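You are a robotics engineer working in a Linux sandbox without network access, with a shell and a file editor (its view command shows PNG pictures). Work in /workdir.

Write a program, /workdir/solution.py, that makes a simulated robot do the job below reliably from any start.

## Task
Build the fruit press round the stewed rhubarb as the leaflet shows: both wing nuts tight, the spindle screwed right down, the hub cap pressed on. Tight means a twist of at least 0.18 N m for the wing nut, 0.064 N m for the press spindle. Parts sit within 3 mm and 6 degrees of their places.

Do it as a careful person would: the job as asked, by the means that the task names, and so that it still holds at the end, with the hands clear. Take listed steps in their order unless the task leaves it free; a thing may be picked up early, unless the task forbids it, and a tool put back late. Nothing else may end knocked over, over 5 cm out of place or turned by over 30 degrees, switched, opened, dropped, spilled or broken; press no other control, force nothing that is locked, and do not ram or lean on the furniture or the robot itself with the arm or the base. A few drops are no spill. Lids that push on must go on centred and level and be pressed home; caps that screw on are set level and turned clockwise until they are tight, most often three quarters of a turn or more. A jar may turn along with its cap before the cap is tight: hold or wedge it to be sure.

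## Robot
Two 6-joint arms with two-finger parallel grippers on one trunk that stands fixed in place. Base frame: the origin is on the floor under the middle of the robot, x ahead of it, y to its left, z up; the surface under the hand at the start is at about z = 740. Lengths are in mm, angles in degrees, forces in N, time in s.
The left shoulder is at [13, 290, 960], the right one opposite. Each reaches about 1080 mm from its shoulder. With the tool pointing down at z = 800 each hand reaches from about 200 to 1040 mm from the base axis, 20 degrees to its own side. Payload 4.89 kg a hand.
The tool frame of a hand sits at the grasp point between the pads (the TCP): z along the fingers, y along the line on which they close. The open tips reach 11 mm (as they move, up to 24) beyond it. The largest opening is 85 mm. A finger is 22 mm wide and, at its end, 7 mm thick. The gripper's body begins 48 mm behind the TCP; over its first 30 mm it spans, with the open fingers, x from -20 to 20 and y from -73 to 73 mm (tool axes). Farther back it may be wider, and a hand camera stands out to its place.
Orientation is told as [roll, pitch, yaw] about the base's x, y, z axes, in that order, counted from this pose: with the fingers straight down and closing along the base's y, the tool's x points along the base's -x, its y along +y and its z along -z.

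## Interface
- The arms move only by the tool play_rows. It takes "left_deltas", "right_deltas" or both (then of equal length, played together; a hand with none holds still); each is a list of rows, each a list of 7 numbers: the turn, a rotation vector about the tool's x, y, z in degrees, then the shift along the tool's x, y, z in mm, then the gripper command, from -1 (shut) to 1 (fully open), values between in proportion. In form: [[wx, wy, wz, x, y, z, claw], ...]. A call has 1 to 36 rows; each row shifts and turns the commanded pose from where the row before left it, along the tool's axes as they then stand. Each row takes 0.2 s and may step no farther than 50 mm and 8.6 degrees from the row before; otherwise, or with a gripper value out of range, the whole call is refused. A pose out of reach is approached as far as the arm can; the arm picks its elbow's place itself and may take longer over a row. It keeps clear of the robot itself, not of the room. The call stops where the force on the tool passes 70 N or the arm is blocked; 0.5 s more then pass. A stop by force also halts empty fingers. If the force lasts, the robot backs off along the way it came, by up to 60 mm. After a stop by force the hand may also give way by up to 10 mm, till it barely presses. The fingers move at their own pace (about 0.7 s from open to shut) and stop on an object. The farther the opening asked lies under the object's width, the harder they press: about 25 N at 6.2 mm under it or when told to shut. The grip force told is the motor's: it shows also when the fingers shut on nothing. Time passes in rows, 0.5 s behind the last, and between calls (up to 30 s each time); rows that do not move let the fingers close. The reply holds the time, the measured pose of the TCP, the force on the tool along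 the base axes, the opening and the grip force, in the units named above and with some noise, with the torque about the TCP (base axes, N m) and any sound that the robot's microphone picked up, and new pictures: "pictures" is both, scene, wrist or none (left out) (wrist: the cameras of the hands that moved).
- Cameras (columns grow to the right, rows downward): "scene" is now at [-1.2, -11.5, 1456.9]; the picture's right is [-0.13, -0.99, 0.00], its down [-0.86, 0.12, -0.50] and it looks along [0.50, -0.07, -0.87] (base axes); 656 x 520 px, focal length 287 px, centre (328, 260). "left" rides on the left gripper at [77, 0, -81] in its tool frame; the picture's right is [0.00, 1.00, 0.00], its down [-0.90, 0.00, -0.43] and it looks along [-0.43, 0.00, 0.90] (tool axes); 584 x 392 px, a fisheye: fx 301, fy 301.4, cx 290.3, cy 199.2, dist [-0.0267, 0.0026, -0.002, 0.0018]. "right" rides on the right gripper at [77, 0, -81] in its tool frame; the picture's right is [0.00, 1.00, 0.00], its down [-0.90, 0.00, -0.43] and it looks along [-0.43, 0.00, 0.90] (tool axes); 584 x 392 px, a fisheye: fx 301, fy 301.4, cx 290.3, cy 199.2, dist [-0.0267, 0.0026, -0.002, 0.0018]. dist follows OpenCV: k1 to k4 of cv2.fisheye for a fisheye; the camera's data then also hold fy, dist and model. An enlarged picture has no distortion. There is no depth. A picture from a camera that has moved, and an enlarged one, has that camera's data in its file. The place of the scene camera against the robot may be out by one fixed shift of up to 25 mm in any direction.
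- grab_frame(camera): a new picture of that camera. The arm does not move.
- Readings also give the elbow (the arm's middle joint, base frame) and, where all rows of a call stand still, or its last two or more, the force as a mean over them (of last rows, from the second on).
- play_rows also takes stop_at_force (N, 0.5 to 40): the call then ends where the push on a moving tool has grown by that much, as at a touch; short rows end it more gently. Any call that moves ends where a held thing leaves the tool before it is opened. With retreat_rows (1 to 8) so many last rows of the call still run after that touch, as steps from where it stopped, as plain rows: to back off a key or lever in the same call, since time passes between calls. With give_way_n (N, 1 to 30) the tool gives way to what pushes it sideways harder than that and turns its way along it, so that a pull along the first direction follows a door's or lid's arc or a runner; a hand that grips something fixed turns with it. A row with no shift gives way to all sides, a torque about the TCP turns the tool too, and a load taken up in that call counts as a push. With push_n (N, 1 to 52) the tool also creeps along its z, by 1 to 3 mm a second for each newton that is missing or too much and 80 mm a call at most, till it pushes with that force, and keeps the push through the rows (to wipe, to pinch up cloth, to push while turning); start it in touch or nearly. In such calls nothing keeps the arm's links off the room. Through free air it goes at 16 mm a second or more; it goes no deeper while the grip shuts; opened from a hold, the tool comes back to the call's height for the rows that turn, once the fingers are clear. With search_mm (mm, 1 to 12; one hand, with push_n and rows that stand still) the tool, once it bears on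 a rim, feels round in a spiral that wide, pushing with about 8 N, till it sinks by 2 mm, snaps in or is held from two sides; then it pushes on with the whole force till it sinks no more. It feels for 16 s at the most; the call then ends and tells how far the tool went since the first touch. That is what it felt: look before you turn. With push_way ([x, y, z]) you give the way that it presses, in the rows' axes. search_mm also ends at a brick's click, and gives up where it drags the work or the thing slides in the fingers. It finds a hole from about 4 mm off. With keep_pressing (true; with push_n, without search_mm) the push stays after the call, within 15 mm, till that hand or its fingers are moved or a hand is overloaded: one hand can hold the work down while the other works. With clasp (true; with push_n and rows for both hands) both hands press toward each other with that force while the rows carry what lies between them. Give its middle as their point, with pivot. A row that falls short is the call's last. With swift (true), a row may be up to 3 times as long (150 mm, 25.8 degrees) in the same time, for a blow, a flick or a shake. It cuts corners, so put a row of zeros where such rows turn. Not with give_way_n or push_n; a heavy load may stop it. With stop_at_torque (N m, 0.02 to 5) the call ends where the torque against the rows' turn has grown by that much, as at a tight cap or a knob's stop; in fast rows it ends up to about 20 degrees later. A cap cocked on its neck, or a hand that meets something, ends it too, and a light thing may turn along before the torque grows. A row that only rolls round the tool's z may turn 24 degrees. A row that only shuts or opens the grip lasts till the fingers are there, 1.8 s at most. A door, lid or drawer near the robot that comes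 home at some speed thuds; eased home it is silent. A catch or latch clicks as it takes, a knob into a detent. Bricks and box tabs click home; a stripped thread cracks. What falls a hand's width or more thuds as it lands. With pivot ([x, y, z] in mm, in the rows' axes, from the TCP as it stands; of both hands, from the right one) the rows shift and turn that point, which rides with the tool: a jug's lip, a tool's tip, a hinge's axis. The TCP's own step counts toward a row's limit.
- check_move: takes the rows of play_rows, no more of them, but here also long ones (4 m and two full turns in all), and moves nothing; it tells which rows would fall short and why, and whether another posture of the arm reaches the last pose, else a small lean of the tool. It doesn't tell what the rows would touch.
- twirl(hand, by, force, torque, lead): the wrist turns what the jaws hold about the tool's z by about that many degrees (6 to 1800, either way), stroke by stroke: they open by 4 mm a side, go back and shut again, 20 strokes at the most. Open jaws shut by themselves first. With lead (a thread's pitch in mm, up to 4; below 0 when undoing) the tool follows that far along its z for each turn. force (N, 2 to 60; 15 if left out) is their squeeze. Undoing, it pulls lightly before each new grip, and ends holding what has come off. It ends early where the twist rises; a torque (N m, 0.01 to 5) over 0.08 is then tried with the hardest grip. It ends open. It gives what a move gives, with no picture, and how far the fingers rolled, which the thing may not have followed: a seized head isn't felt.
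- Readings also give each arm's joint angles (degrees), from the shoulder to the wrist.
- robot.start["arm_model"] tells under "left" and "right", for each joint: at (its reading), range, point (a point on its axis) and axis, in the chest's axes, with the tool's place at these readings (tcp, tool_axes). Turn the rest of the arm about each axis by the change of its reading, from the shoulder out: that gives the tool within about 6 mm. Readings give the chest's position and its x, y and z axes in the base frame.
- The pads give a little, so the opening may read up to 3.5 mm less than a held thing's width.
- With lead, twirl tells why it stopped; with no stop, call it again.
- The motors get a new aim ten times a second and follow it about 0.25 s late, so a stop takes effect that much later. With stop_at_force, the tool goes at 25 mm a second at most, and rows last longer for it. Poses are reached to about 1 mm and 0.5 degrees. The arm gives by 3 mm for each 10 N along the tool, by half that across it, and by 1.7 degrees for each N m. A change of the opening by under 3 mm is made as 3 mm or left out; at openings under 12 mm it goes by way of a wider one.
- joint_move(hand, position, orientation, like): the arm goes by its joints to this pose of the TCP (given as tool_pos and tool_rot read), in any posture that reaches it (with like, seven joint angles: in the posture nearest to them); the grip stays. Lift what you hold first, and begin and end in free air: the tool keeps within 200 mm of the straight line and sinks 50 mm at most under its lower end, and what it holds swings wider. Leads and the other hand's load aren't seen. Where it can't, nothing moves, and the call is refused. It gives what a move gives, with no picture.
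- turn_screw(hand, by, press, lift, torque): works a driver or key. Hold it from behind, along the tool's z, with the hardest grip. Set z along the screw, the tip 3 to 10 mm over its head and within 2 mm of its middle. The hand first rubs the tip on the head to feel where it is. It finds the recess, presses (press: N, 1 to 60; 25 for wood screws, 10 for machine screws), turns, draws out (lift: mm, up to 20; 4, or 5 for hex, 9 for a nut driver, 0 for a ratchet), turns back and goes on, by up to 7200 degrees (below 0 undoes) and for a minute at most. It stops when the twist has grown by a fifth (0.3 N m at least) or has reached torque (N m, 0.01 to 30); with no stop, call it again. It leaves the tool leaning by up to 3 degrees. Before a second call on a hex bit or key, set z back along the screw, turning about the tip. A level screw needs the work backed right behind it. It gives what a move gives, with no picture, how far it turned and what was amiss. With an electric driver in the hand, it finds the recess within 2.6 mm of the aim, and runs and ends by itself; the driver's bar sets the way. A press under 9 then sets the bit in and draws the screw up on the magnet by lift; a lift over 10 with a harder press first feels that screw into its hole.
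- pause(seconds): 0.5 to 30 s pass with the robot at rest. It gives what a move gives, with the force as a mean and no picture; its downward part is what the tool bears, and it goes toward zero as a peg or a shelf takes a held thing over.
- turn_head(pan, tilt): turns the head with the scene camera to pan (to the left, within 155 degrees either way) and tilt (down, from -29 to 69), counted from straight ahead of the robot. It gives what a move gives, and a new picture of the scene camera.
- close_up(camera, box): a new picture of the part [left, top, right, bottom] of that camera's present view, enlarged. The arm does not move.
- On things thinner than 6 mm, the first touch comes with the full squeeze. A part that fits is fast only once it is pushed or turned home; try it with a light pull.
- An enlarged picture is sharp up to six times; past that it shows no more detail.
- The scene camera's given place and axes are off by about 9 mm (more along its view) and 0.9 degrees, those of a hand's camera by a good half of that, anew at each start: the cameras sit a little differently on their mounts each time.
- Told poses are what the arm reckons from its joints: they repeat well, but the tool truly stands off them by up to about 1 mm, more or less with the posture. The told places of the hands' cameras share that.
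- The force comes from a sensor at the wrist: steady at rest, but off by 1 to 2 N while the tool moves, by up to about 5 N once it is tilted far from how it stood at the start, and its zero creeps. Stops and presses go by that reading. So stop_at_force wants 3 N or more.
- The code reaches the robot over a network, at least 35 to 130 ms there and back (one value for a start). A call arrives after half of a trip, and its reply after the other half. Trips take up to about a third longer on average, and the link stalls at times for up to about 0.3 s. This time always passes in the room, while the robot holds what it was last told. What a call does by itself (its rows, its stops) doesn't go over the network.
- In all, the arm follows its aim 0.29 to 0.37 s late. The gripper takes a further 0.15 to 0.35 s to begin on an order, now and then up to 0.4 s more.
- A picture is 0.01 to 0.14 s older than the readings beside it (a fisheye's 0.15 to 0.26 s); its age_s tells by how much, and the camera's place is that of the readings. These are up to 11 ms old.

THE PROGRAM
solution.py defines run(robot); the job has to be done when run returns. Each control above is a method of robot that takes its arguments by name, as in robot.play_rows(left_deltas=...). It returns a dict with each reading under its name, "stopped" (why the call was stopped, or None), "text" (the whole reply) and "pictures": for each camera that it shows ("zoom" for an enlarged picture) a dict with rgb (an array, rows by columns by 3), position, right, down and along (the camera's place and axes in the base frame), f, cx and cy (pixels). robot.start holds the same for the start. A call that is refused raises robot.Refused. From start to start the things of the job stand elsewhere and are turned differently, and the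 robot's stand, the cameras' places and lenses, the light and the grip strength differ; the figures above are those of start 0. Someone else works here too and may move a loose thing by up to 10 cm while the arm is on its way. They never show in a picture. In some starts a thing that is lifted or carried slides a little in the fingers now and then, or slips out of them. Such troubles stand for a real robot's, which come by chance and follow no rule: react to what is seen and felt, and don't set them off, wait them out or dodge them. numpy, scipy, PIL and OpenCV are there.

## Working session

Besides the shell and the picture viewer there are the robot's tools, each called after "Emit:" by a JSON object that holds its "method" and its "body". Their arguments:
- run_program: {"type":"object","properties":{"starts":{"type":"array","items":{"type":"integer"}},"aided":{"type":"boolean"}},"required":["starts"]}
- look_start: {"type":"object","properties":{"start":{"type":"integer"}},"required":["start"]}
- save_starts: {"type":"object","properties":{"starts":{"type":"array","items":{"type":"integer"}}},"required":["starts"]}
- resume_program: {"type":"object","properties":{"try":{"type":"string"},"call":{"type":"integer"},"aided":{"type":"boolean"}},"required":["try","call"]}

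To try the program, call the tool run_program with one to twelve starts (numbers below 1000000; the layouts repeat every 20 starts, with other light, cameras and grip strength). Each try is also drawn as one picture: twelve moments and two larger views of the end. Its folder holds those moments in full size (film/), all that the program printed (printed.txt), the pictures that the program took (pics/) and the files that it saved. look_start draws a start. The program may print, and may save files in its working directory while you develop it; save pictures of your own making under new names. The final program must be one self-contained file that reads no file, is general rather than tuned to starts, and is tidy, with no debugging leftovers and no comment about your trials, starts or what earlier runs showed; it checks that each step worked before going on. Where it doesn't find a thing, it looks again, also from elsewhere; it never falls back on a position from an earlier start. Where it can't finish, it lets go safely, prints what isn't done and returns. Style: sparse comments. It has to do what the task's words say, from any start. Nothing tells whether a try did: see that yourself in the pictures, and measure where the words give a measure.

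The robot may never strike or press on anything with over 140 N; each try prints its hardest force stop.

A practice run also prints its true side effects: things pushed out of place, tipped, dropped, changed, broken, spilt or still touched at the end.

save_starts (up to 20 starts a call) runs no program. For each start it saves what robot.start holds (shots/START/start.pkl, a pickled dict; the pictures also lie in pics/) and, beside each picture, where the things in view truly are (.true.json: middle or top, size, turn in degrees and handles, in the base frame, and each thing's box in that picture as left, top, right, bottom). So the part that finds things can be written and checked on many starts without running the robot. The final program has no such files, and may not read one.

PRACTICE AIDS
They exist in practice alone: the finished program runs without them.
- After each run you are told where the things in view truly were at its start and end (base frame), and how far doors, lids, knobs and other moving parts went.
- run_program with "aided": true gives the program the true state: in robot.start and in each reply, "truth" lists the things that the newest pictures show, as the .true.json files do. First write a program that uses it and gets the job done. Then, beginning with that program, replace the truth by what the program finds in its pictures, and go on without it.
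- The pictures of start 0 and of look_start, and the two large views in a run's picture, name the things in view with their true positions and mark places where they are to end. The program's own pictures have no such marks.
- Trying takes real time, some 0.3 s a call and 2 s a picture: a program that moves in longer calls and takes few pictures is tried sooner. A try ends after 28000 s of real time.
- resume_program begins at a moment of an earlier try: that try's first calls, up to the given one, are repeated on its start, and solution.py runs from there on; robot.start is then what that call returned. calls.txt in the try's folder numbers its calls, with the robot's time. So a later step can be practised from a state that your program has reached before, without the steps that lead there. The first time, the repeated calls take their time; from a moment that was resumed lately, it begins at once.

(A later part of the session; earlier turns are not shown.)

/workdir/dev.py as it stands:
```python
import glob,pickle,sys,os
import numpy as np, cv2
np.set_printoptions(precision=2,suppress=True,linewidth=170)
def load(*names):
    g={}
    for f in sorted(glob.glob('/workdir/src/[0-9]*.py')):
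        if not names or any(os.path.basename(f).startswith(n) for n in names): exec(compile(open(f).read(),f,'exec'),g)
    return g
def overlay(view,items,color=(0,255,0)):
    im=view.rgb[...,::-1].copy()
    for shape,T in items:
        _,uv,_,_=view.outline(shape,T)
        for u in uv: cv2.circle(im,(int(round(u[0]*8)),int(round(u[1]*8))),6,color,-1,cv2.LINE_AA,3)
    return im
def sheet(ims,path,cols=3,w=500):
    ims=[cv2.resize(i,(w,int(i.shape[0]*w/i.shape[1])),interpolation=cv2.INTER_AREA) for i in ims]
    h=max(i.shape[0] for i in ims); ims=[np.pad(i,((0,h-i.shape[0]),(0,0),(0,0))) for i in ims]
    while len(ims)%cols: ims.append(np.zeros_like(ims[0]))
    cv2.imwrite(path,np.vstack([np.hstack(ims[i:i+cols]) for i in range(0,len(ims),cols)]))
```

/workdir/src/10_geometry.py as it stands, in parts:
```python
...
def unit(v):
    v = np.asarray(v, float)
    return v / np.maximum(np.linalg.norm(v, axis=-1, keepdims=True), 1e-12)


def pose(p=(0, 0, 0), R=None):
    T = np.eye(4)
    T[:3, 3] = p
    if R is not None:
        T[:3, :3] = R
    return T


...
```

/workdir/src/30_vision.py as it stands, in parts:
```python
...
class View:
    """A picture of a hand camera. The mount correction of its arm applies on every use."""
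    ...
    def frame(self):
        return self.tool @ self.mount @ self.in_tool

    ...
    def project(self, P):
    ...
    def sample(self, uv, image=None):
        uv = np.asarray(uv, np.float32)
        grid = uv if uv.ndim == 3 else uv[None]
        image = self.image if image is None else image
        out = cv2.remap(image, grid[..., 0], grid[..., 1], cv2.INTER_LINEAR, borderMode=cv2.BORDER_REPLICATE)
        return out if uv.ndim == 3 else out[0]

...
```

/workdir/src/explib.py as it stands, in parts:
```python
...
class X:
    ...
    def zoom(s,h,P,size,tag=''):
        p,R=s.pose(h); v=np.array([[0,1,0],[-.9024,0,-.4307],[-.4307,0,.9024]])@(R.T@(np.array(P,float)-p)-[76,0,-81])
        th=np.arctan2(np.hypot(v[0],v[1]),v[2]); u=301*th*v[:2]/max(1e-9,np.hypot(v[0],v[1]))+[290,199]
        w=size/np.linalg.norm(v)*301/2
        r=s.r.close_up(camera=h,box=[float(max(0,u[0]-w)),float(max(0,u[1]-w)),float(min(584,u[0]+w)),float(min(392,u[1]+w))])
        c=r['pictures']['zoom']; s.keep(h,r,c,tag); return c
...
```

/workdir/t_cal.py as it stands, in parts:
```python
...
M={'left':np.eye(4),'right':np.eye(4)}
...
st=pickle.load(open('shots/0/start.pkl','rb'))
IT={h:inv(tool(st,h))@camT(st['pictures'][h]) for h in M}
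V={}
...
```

```bash
cd /workdir; d=$(ls -d runs/* | tail -1); echo $d; cut -c1-200 $d/log.txt; python3 - <<EOF
import cv2,glob,numpy as np,pickle,re,collections
ims=[cv2.imread(f)[::-1,::-1] for f in sorted(glob.glob('$d/pics/*zoom.png'))]
ims=[cv2.resize(cv2.convertScaleAbs(i,alpha=1.4),(520,520)) for i in ims]
cv2.imwrite('pics/a.png',np.vstack([np.hstack(ims[:3]),np.hstack(ims[3:5]+[ims[0]*0])]))
c=pickle.load(open('$d/checks.pkl','rb'))
for k,v in collections.Counter(re.sub(r'-?[\d.]+','#',t[3]) for t in c).most_common(12): print(v,k[:260])
EOF
```

```text
runs/008_start0
 8.0 [529.8, -100.1, 900.6] [0.0, -34.9, -0.1] F [1.6, -1.6, 0.1] T [0.21, 0.23, 0.15] gap 85.3 0.1 None []
 17.6 [450.4, -300.1, 1000.1] [0.1, -0.1, 0.0] F [0.0, -0.2, 0.1] T [0.05, 0.0, 0.01] gap 85.3 0.0 None []
last 0 [-0.5 -0.1 -0. ] [ 0.1 -0.1 -0.1]
last 0 [-0.2  0.1  0.4] [ 0.  -0.2  0.2]
last 0 [-0.3  0.4  0.3] [-0.2 -0.1  0.1]
last 0 [-0.3 -0.2  0.4] [-0.1 -0.  -0.1]
last 3 [-0.   0.2  1. ] [ 0.1  0.2 -0.2]
last 3 [ 0.  -0.1  0.6] [-0.2  0.   0.1]
last 3 [ 0.2 -0.   0.4] [ 0.  -0.1 -0.1]
last 3 [-0.4 -0.2  0.4] [-0.2  0.1  0. ]
last 6 [-0.3 -0.1  0.3] [-0.1 -0.1  0.2]
last 6 [ 0.2 -0.1  0.2] [-0.2 -0.2 -0.2]
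last 6 [-0.3 -0.2 -0.2] [ 0.1 -0.1  0.3]
last 6 [-0.2 -0.1 -0.3] [ 0.1 -0.1 -0.1]
last 12 [-0.5  0.   0.8] [0.3 0.1 0.1]
last 12 [-0.1 -0.4  0.3] [-0.2 -0.1  0.1]
last 12 [-0.2  0.   0.9] [ 0.1 -0.2  0.3]
last 12 [-0.6  0.   0.5] [ 0.  -0.1  0.1]
step 0.3 [-0.  -0.2  0.6] [ 0.  -0.1 -0. ]
step 0.3 [-0.3 -0.2  0.6] [ 0.  -0.1 -0. ]
step 0.3 [ 0.4 -0.3  0.7] [ 0.  -0.1 -0. ]
step 0.3 [ 0.1 -0.3  0.7] [ 0.  -0.1  0.1]
step 0.3 [-0.2 -0.3  0.7] [ 0.  -0.1 -0. ]
step 0.6 [ 0.2 -0.6  0.9] [ 0.  -0.1  0.1]
step 0.6 [-0.4 -0.6  0.9] [ 0.  -0.1  0.1]
step 1.2 [ 0.2 -0.9  0.8] [ 0.  -0.1 -0. ]
step 1.2 [-0.  -0.9  0.8] [ 0.  -0.1 -0. ]
step 2.5 [-0.3  0.1  0.7] [ 0.  -0.1 -0. ]
step 2.5 [ 0.4 -0.3  0.8] [ 0.  -0.1 -0. ]
383 every row is in reach
260 right hand would fall short: row # (row #: the arm would meet the robot's body; short by # mm and # degrees; no clear posture reaches the last pose from here; it does with the tool turned by [#, #, #] degrees about the base axes)
81 right hand would fall short: row # (row #: the arm would meet the robot's body; short by # mm and # degrees; no clear posture reaches the last pose from here)
72 right hand would fall short: row # (row #: the arm would meet the robot's body; short by # mm and # degrees; another posture of the arm reaches the last pose)
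60 right hand would fall short: row #, # (row #: the arm would meet the robot's body; short by # mm and # degrees; no clear posture reaches the last pose from here)
19 right hand would fall short: row #, # (row #: joint # at its end (# is at the shoulder); short by # mm and # degrees; another posture of the arm reaches the last pose)
16 right hand would fall short: row #, # (row #: joint # at its end (# is at the shoulder); short by # mm and # degrees; no clear posture reaches the last pose from here; it does with the tool turned by [#, #, #] degrees about the base axes)
4 right hand would fall short: row #, # (row #: joint # at its end (# is at the shoulder); short by # mm and # degrees; no clear posture reaches the last pose from here)
2 right hand would fall short: row #, # (row #: the arm would meet the robot's body; short by # mm and # degrees; no clear posture reaches the last pose from here; it does with the tool turned by [#, #, #] degrees about the base axes)
1 right hand would fall short: row #, # (row #: the arm would meet the other arm; short by # mm and # degrees; no clear posture reaches the last pose from here)
1 right hand would fall short: row #, # (row #: the arm would meet the other arm; short by # mm and # degrees; no clear posture reaches the last pose from here; it does with the tool turned by [#, #, #] degrees about the base axes)
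1 right hand would fall short: row # (row #: joint # at its end (# is at the shoulder); short by # mm and # degrees; no clear posture reaches the last pose from here; it does with the tool turned by [#, #, #] degrees about the base axes)
```

View /workdir/pics/a.png

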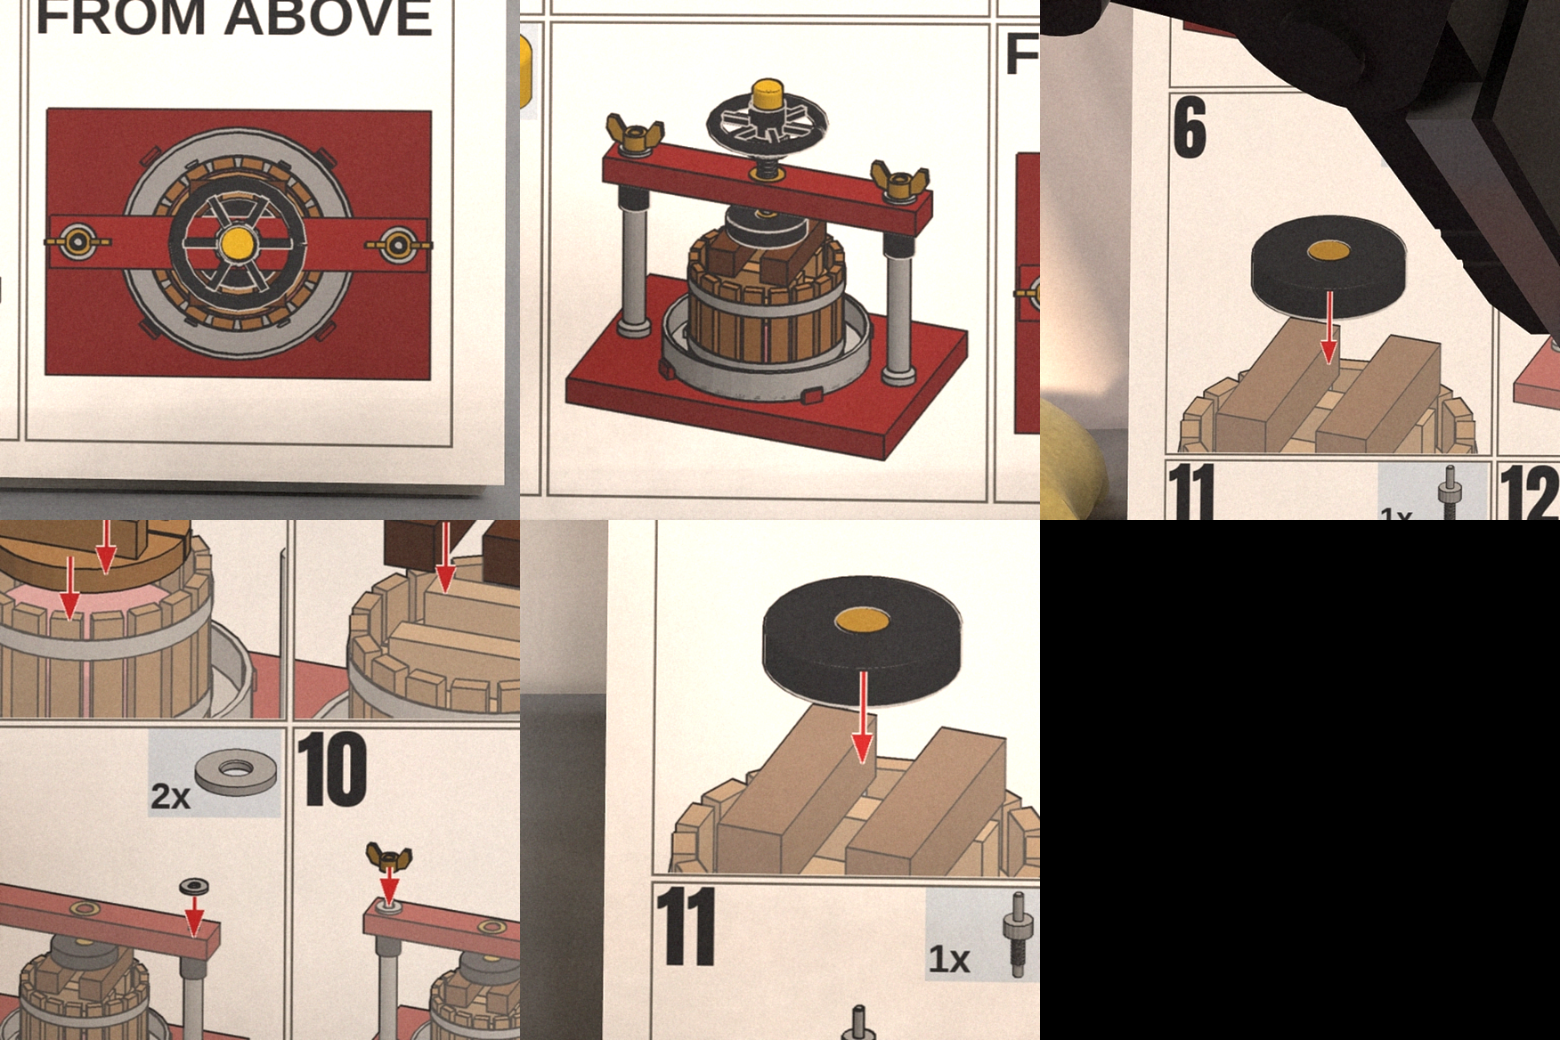

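```bash
cd /workdir
cat > src/15_arm.py <<'EOF'


# ---------------------------------------------------------------- the arms' build

SIDE = {'left': 1, 'right': -1}
LENS = np.array([77.0, 0.0, -81.0])
GAZE = np.array([-0.4307, 0.0, 0.9024])
UPPER_ARM, FOREARM, WRIST_OFFSET, WRIST_LINK, TOOL_LENGTH = 425.0, 392.0, 134.0, 100.0, 242.0
JOINT_RANGE = np.array([[-170, 170], [-95, 112], [2, 164], [-66, 273], [25, 155], [-175, 175]])


def arm_base(hand):
    return np.array([60.0, 420.0 * SIDE[hand], 960.0])


def solve_arm(hand, T):
    """Joint angles and link points for tool poses (n, 4, 4); nan where they are out of reach."""
    s, base = SIDE[hand], arm_base(hand)
    x, z = T[:, :3, 0], T[:, :3, 2]
    wrist = T[:, :3, 3] - TOOL_LENGTH * z
    d = wrist - base
    with np.errstate(invalid='ignore'):
        pan = np.arctan2(d[:, 1], d[:, 0]) + s * np.arcsin(WRIST_OFFSET / np.hypot(d[:, 0], d[:, 1]))
        ahead = np.c_[np.cos(pan), np.sin(pan), 0 * pan]
        across = np.c_[-np.sin(pan), np.cos(pan), 0 * pan]
        link = unit(np.cross(z, across))
        knuckle = wrist - WRIST_LINK * link
        out, up = np.sum((knuckle - base) * ahead, 1), knuckle[:, 2] - base[2]
        bend = np.arccos((out ** 2 + up ** 2 - UPPER_ARM ** 2 - FOREARM ** 2) / (2 * UPPER_ARM * FOREARM))
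    lift = np.arctan2(out, up) - np.arctan2(FOREARM * np.sin(bend), UPPER_ARM + FOREARM * np.cos(bend))
    droop = np.arctan2(-link[:, 2], np.sum(link * ahead, 1))
    sway = np.pi / 2 + s * np.arcsin(np.sum(z * across, 1).clip(-1, 1))
    roll = -s * np.arctan2(np.sum(np.cross(-link, x) * z, 1), -np.sum(link * x, 1))
    q = np.degrees(np.c_[-s * pan, lift, bend, lift + bend - droop, sway, roll])
    elbow = base + UPPER_ARM * (np.sin(lift)[:, None] * ahead + np.cos(lift)[:, None] * UP)
    inward = -s * WRIST_OFFSET * across
    points = dict(shoulder=base + inward, upper_elbow=elbow + inward, elbow=elbow,
                  forearm_end=knuckle - inward, knuckle=knuckle, wrist=wrist, flange=wrist + 150 * z)
    return q, points


def tool_turn(hand, q):
    """The tool's orientation at these joint angles."""
    s = SIDE[hand]
    return (rot('z', -s * q[0]) @ rot('y', q[1] + q[2] - q[3]) @ rot('x', s * (q[4] - 90))
            @ rot('z', s * q[5]) @ DOWN)


def segment_distance(P, a, b):
    ab = b - a
    t = (np.sum((P - a) * ab, -1) / np.sum(ab * ab, -1)).clip(0, 1)
    return np.linalg.norm(P - a - t[..., None] * ab, axis=-1)
EOF
cat > t_body.py <<'EOF'
from dev import *
globals().update(load('10','15'))
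import re
for s in (0,4,9):
  st=pickle.load(open(f'shots/{s}/start.pkl','rb'))
  for h in SIDE:
    T=pose(st[h+'_tool_pos'],Rotation.from_euler('xyz',st[h+'_tool_rot'],degrees=True).as_matrix()@DOWN)
    q,p=solve_arm(h,T[None]); print(q[0],st[h+'_joint angles'],p['elbow'][0],st[h+'_elbow'],np.abs(tool_turn(h,q[0])-T[:3,:3]).max())
c=pickle.load(open('runs/008_start0/checks.pkl','rb'))
good=[];bad=[]
for p1,p,R,t in c:
    if t.startswith('every'): good.append(pose(p,R))
    m=re.match(r"right hand would fall short: row 2 \(row 2: the arm would meet the robot's body; short by ([\d.]+) mm",t)
    if m: bad.append(pose(p+unit(p1-p)*float(m[1]),R))
good,bad=np.array(good),np.array(bad)
def feats(T):
    q,P=solve_arm('right',T); B=arm_base('right')
    mov={'cam':T[:,:3,:3]@np.array([80,0,-92.])+T[:,:3,3],'tcp':T[:,:3,3],'body':T[:,:3,3]-100*T[:,:3,2],'fl':T[:,:3,3]-170*T[:,:3,2],'wrist':P['wrist'],'knuckle':P['knuckle'],'fe':P['forearm_end']}
    F={}
    for k,m in mov.items():
        F[k+'-upper']=segment_distance(m,P['shoulder'],P['upper_elbow'])
        F[k+'-col']=segment_distance(m,B+[0,0,30],B-[0,0,400])
        if k in('cam','tcp','body','fl'): F[k+'-fore']=segment_distance(m,P['elbow'],P['forearm_end'])
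    F['bend']=180-q[:,2]
    return F,q
G,_=feats(good); Bd,q=feats(bad)
left=np.ones(len(bad),bool)
for k in G:
    lo=min(np.nanmin(G[k]),np.nanpercentile(Bd[k],2)); print(k,'min good %.0f'%np.nanmin(G[k]),'bad pct',np.nanpercentile(Bd[k],[1,10,30,50,90]).round())
for it in range(5):
    best=max(((left&(Bd[k]<np.nanmin(G[k])+12)).sum(),k) for k in G); k=best[1]; left&=~(Bd[k]<np.nanmin(G[k])+12); print(best,np.nanmin(G[k]),left.sum())
for i in np.where(left)[0][:12]: print(bad[i][:3,3],bad[i][:3,2],q[i])
EOF
python3 t_body.py
```

```text
[ 20.03  26.25  76.89 103.15  90.    20.03] [20.0, 26.3, 0.0, 76.9, 103.2, 90.0, 20.1] [ 236.62  355.6  1341.16] [233.9, 349.0, 1341.0] 2.3302118021078193e-16
[-26.07 -10.13 119.14 109.01  90.   -26.07] [-26.1, -10.2, 0.0, 119.2, 109.0, 90.0, -26.1] [  -7.13 -387.16 1378.38] [-4.2, -381.1, 1378.2] 2.1353342258174215e-17
[ 16.53  19.67  86.06 105.76  89.9   16.53] [16.6, 19.7, 0.0, 86.0, 105.8, 89.9, 16.6] [ 197.13  379.3  1360.2 ] [195.0, 373.0, 1359.9] 1.9944138038313462e-16
[-16.16 -10.77 109.12  98.47  90.07 -16.46] [-16.2, -10.8, 0.0, 109.1, 98.4, 90.1, -16.5] [ -16.29 -397.89 1377.51] [-14.0, -391.1, 1377.1] 2.220446049250313e-16
[23.31 15.02 81.44 96.56 90.04 23.21] [23.3, 15.0, 0.0, 81.4, 96.5, 90.0, 23.2] [ 161.18  376.4  1370.47] [158.0, 369.9, 1370.0] 1.1839487723541708e-16
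[-29.77 -18.84 119.77 100.93  90.   -29.77] [-29.9, -18.9, 0.0, 119.8, 100.9, 90.0, -29.8] [ -59.13 -351.86 1362.23] [-55.9, -345.1, 1362.2] 2.362870121279774e-17
cam-upper min good 106 bad pct [102. 150. 202. 240. 326.]
cam-col min good 113 bad pct [145. 184. 227. 266. 357.]
cam-fore min good 95 bad pct [131. 175. 206. 231. 288.]
tcp-upper min good 119 bad pct [123. 170. 260. 289. 375.]
tcp-col min good 141 bad pct [176. 209. 255. 271. 365.]
tcp-fore min good 195 bad pct [212. 260. 294. 294. 330.]
body-upper min good 147 bad pct [147. 172. 221. 244. 302.]
body-col min good 184 bad pct [196. 216. 254. 269. 332.]
body-fore min good 140 bad pct [154. 191. 219. 219. 248.]
fl-upper min good 185 bad pct [171. 199. 223. 233. 263.]
fl-col min good 217 bad pct [210. 233. 255. 269. 306.]
fl-fore min good 137 bad pct [142. 163. 182. 182. 199.]
wrist-upper min good 224 bad pct [159. 220. 234. 237. 287.]
wrist-col min good 246 bad pct [240. 254. 267. 272. 303.]
knuckle-upper min good 133 bad pct [135. 136. 139. 141. 215.]
knuckle-col min good 186 bad pct [186. 190. 193. 195. 253.]
fe-upper min good 189 bad pct [190. 191. 193. 194. 253.]
fe-col min good 128 bad pct [129. 135. 138. 141. 214.]
bend min good 20 bad pct [20. 20. 21. 21. 33.]
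(np.int64(364), 'bend') 19.88935169236686 49
(np.int64(7), 'tcp-upper') 118.84117305181637 42
(np.int64(1), 'cam-upper') 106.18045936924852 41
(np.int64(0), 'wrist-upper') 224.16157231756424 41
(np.int64(0), 'wrist-upper') 224.16157231756424 41
[213.76  10.46 803.64] [-0.14  0.16 -0.98] [ 46.41  14.52 133.89 149.84  77.72 113.84]
[ 257.37 -397.84  941.74] [ 0.  0. -1.] [-36.02 -54.18 147.83  93.66  90.    40.33]
[ 194.11 -122.34  788.16] [-0.11 -0.16 -0.98] [ 43.38   6.82 142.57 138.34  92.31  21.79]
[ 266.59 -486.54  944.29] [-0.03  0.67 -0.74] [-72.24 -19.88 135.65  74.47  79.9   80.8 ]
[  97.56 -228.23  980.2 ] [ 0.  0. -1.] [  35.63  -55.26  142.33   87.07   90.   -107.62]
[ 143.29 -239.73  971.18] [ 0.  0. -1.] [ 22.77 -54.36 143.55  89.19  90.   -74.27]
[ 320.37 -476.24  991.89] [ 0.44  0.56 -0.7 ] [-84.17 -37.39 138.7   65.05  60.46   9.31]
[ 207.54 -128.29  777.76] [-0.66  0.3  -0.69] [  14.75   16.45  140.19  117.38   62.82 -118.34]
[ 173.39 -142.2   800.69] [-0.2  -0.72 -0.66] [ 54.08  22.59 121.69  97.8  105.05  70.15]
[ 189.74 -553.05  997.56] [-0.   -0.04 -1.  ] [-91.87 -59.71 140.69  83.02  90.   -53.95]
[185.12 -86.16 801.31] [ 0.  0. -1.] [  47.38    4.81  145.4   150.21   90.   -120.89]
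[ 246.43 -505.99  993.91] [ 0.  0. -1.] [-65.5  -52.27 139.95  87.69  90.    99.74]
```

```bash
cd /workdir; cat >> t_body.py <<'EOF'
print('=====')
left=Bd['bend']>23
_,P=solve_arm('right',bad); _,PG=solve_arm('right',good)
for i in np.where(left)[0]: print(bad[i][:3,3].round(),bad[i][:3,2].round(1),q[i].round(),'W',P['wrist'][i].round(),[int(Bd[k][i]) for k in('wrist-upper','knuckle-upper','fl-upper','cam-upper','tcp-upper','cam-fore')])
g=good[good[:,1,3]>-200]; print(np.sort(np.hypot(g[:,0,3],g[:,1,3]))[:10])
EOF
python3 t_body.py | sed -n '/=====/,$p' | tr -s ' ' | tr -d '.' | head -60
```

```text
=====
[ 143 -263 995] [-01 0 -1 ] [ 7 -57 139 75 87 -167] W [ 173 -271 1235] [302, 258, 237, 222, 108, 263]
[214 10 804] [-01 02 -1 ] [ 46 15 134 150 78 114] W [ 247 -29 1040] [378, 282, 398, 457, 449, 301]
[ 160 -122 923] [-03 06 -07] [ 4 -39 153 93 50 -71] W [ 237 -275 1094] [228, 178, 190, 109, 200, 249]
[ 135 -268 986] [ 0 -0 -1] [ 13 -63 142 79 91 -16] W [ 135 -265 1228] [287, 241, 223, 120, 109, 187]
[ 257 -398 942] [ 0 0 -1] [-36 -54 148 94 90 40] W [ 257 -398 1184] [267, 208, 210, 124, 147, 241]
[ 377 -496 934] [ 06 03 -07] [-80 -43 154 97 47 -27] W [ 221 -567 1105] [225, 171, 191, 108, 211, 251]
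[ 214 -302 894] [ 0 0 -1] [ -6 -54 155 101 90 -132] W [ 214 -302 1136] [225, 166, 175, 205, 155, 227]
[ 201 -282 872] [-0 -01 -1 ] [ 7 -44 156 110 93 -79] W [ 212 -267 1113] [228, 159, 184, 169, 180, 174]
[ 194 -122 788] [-01 -02 -1 ] [ 43 7 143 138 92 22] W [ 221 -83 1025] [338, 238, 332, 256, 347, 219]
[ 267 -487 944] [-0 07 -07] [-72 -20 136 74 80 81] W [ 274 -649 1123] [322, 274, 260, 224, 134, 286]
[ 98 -228 980] [ 0 0 -1] [ 36 -55 142 87 90 -108] W [ 98 -228 1222] [296, 239, 237, 214, 143, 203]
[ 297 -451 895] [ 01 01 -1 ] [-53 -43 153 107 81 -7] W [ 275 -483 1134] [249, 179, 204, 98, 183, 211]
[ 143 -240 971] [ 0 0 -1] [ 23 -54 144 89 90 -74] W [ 143 -240 1213] [291, 232, 233, 179, 146, 178]
[ 320 -476 992] [ 04 06 -07] [-84 -37 139 65 60 9] W [ 214 -612 1162] [286, 258, 229, 168, 148, 250]
[ 200 -223 810] [ 05 -04 -08] [ 60 7 156 154 130 105] W [ 80 -121 993] [262, 162, 265, 298, 323, 225]
[ 296 -593 965] [ 03 -04 -09] [-74 -55 156 127 80 -6] W [ 224 -502 1177] [250, 162, 220, 131, 236, 214]
[ 257 -261 951] [ 02 02 -1 ] [-13 -59 151 99 75 -39] W [ 212 -317 1182] [254, 192, 204, 102, 169, 205]
[ 206 -162 774] [ 0 -0 -1] [ 36 4 154 158 92 75] W [ 205 -152 1016] [268, 168, 272, 277, 326, 268]
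[ 196 -554 890] [-0 -01 -1 ] [ -86 -58 157 102 92 -137] W [ 202 -539 1132] [214, 155, 166, 205, 158, 229]
[ 208 -128 778] [-07 03 -07] [ 15 16 140 117 63 -118] W [ 367 -201 944] [343, 250, 319, 324, 304, 256]
[ 219 -522 809] [ 03 07 -07] [-100 -1 152 103 80 -119] W [ 148 -690 968] [250, 185, 202, 206, 172, 229]
[ 173 -142 801] [-02 -07 -07] [ 54 23 122 98 105 70] W [222 32 962] [424, 333, 397, 335, 338, 245]
[ 190 -553 998] [-0 -0 -1] [-92 -60 141 83 90 -54] W [ 190 -544 1239] [301, 248, 241, 163, 134, 173]
[186 -3 767] [-03 06 -07] [ 30 28 149 176 47 -148] W [ 270 -145 943] [289, 200, 317, 419, 406, 299]
[185 -86 801] [ 0 0 -1] [ 47 5 145 150 90 -121] W [ 185 -86 1043] [322, 222, 328, 383, 366, 216]
[ 246 -506 994] [ 0 0 -1] [-66 -52 140 88 90 100] W [ 246 -506 1236] [313, 252, 256, 225, 159, 284]
[ 268 -615 999] [ 05 -03 -08] [-113 -69 147 81 56 25] W [ 149 -553 1200] [255, 214, 205, 170, 170, 268]
[ 278 -539 951] [ 05 06 -07] [-98 -28 141 71 66 -8] W [ 162 -673 1115] [282, 248, 222, 132, 132, 232]
[ 243 -484 966] [-0 03 -1 ] [ -71 -45 140 80 86 -152] W [ 249 -552 1198] [300, 251, 238, 227, 122, 252]
[ 280 -304 973] [ 04 01 -09] [-20 -69 152 103 78 -89] W [ 186 -323 1196] [250, 184, 202, 169, 174, 210]
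[ 231 -315 763] [-02 -07 -07] [ 30 17 146 129 122 153] W [ 271 -146 932] [312, 216, 296, 351, 308, 241]
[ 188 -143 975] [-01 07 -07] [-10 -59 149 75 48 7] W [ 208 -311 1148] [225, 199, 182, 149, 178, 264]
[ 210 -271 791] [-03 -0 -1 ] [ 7 -10 156 129 91 139] W [ 281 -260 1022] [245, 156, 216, 274, 236, 287]
[ 250 -373 988] [ 0 0 -1] [-30 -55 141 86 90 94] W [ 250 -373 1230] [302, 245, 243, 206, 144, 281]
[ 187 -128 776] [-02 0 -1 ] [ 36 5 150 150 83 49] W [ 224 -135 1015] [293, 193, 292, 258, 331, 258]
[ 246 -474 949] [ 0 0 -1] [ -60 -56 147 91 90 -142] W [ 246 -474 1191] [269, 213, 211, 224, 140, 237]
[ 304 -360 965] [ 01 03 -1 ] [-41 -50 144 90 73 69] W [ 272 -425 1195] [285, 228, 230, 206, 161, 286]
[ 175 -238 937] [-06 01 -08] [ 5 -22 137 78 81 90] W [ 321 -262 1129] [317, 266, 256, 225, 137, 290]
[ 216 -268 767] [-03 -04 -09] [ 26 10 147 129 106 -33] W [ 286 -162 973] [308, 213, 287, 222, 290, 146]
[ 222 -276 888] [ 0 0 -1] [ 0 -47 155 108 88 87] W [ 220 -285 1130] [233, 165, 188, 180, 177, 280]
[ 336 -685 779] [ 01 -07 -07] [-53 46 157 242 107 37] W [ 305 -525 958] [161, 153, 231, 313, 398, 210]
[ 249 -522 896] [ 0 -0 -1] [-68 -49 154 107 89 75] W [ 243 -517 1138] [237, 169, 191, 165, 177, 272]
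[ 210 -167 763] [-04 -04 -08] [ 38 18 134 119 96 96] W [297 -69 967] [380, 283, 362, 355, 337, 274]
[ 397 -705 763] [ 05 -05 -07] [-67 51 154 245 74 119] W [ 276 -591 939] [169, 171, 239, 312, 407, 297]
[204 -49 761] [-07 -02 -07] [ 37 32 115 101 72 -23] W [382 -8 920] [450, 354, 434, 341, 400, 215]
[ 285 -592 924] [ 05 -01 -08] [-106 -64 156 91 58 -88] W [ 160 -560 1128] [200, 156, 156, 104, 170, 244]
[ 210 -116 775] [-03 -05 -08] [ 47 20 126 115 98 -77] W [271 -2 980] [413, 315, 400, 382, 374, 164]
[ 261 -372 992] [ 03 -01 -09] [-34 -73 147 92 86 -32] W [ 188 -345 1221] [268, 211, 211, 110, 144, 186]
[ 235 -183 759] [ 0 0 -1] [ 27 9 157 165 90 -91] W [ 235 -183 1001] [253, 154, 264, 297, 330, 189]
[182 -92 789] [-05 -03 -08] [ 41 17 128 113 82 -99] W [299 -32 992] [407, 310, 388, 382, 353, 208]
[ 213 -130 782] [-05 04 -08] [ 10 10 149 131 59 -110] W [ 333 -236 964] [294, 200, 277, 290, 295, 256]
[ 190 -251 905] [ 0 0 -1] [ 13 -48 152 105 90 98] W [ 190 -251 1147] [250, 182, 201, 197, 174, 283]
[ 219 -182 769] [-01 -0 -1 ] [ 27 4 155 155 89 99] W [ 237 -177 1011] [264, 164, 264, 298, 314, 284]
[ 227 -231 876] [-01 03 -1 ] [ -3 -37 154 108 75 6] W [ 260 -296 1107] [242, 172, 199, 105, 189, 231]
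[219 -46 786] [ 0 0 -1] [ 48 13 138 152 90 -20] W [ 219 -46 1028] [357, 259, 373, 319, 421, 185]
[ 183 -303 997] [ 0 0 -1] [ -9 -63 140 77 90 -21] W [ 183 -303 1239] [295, 250, 231, 131, 110, 185]
[ 224 -201 983] [ 01 04 -09] [ -9 -63 148 89 63 -126] W [ 189 -305 1199] [262, 210, 211, 187, 168, 261]
[294 -72 797] [ 07 03 -07] [ 45 46 154 247 102 45] W [ 136 -157 960] [165, 170, 236, 327, 405, 227]
[ 285 -431 878] [ 0 0 -1] [-39 -40 155 115 90 12] W [ 285 -431 1120] [241, 165, 201, 104, 198, 213]
```

```bash
cd /workdir; cat > t_env.py <<'EOF'
from t_cal import *
M0=pickle.load(open('M0.pkl','rb'))
for h in M: M[h][:]=M0[h]
def ortho(v,z,x0,x1,y0,y1,s=1):
    X,Y=np.meshgrid(np.arange(x1,x0,-1/s),np.arange(y1,y0,-1/s),indexing='ij')
    uv=v.project(np.dstack([X,Y,X*0+z])); return v.sample(uv,v.rgb)[...,::-1].copy()
sc=View(st['pictures']['scene'],np.eye(4),np.eye(4))
f=V['fingers'][0]
a=ortho(sc,740,50,900,-750,600,.55); b=ortho(f,740,50,900,-750,600,.55)
for im in (a,b):
    for x in range(100,900,100): cv2.line(im,(0,int((900-x)*.55)),(2000,int((900-x)*.55)),(0,255,0),1); cv2.putText(im,str(x),(0,int((900-x)*.55)),0,.4,(0,255,255))
    for y in range(-700,600,100): cv2.line(im,(int((600-y)*.55),0),(int((600-y)*.55),2000),(0,255,0),1); cv2.putText(im,str(y),(int((600-y)*.55),12),0,.4,(0,255,255))
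cv2.imwrite('pics/a.png',np.hstack([a,b]))
def ray(v,u):
    d=np.r_[(np.array(u)-v.centre)/v.f,1]; return v.eye,v.frame[:3,:3]@d
v=V['base'][0]; col=v.image[:80,int(v.centre[0])].mean(1); print(col[::3].round())
for z in (740,770,797):
    e,d=ray(v,(v.centre[0],np.argmax(np.diff(col)))); p1=e+d*(z-e[2])/d[2]
    s1=View(pickle.load(open('shots/1/start.pkl','rb'))['pictures']['scene'],np.eye(4),np.eye(4))
    e,d=ray(s1,(328,353)); print(z,p1,e+d*(z-e[2])/d[2])
# leaflet corners: scene px and fisheye view
for u in [(243,108),(402,94),(396,203),(262,214)]:
    e,d=ray(sc,u); print([ (e+d*(z-e[2])/d[2]).round() for z in (740,900,940,980)])
EOF
python3 t_env.py
```

```text
[ 17.  17.  13.  16.  16.  18.  16.  17.  15.  50.  84.  97. 102. 105. 109. 110. 114. 115. 117. 119. 120. 120. 117. 120. 115. 115. 109.]
740 [179.69 -55.45 740.  ] [209.9  -34.97 740.  ]
770 [191.23 -55.57 770.  ] [201.36 -33.95 770.  ]
797 [201.62 -55.67 797.  ] [193.68 -33.02 797.  ]
[array([1176.,  184.,  740.]), array([913., 140., 900.]), array([848., 129., 940.]), array([782., 118., 980.])]
[array([1186., -497.,  740.]), array([ 921., -388.,  900.]), array([ 855., -361.,  940.]), array([ 788., -334.,  980.])]
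[array([ 590., -316.,  740.]), array([ 458., -248.,  900.]), array([ 425., -231.,  940.]), array([ 392., -214.,  980.])]
[array([603., 117., 740.]), array([468.,  88., 900.]), array([434.,  81., 940.]), array([400.,  74., 980.])]
```

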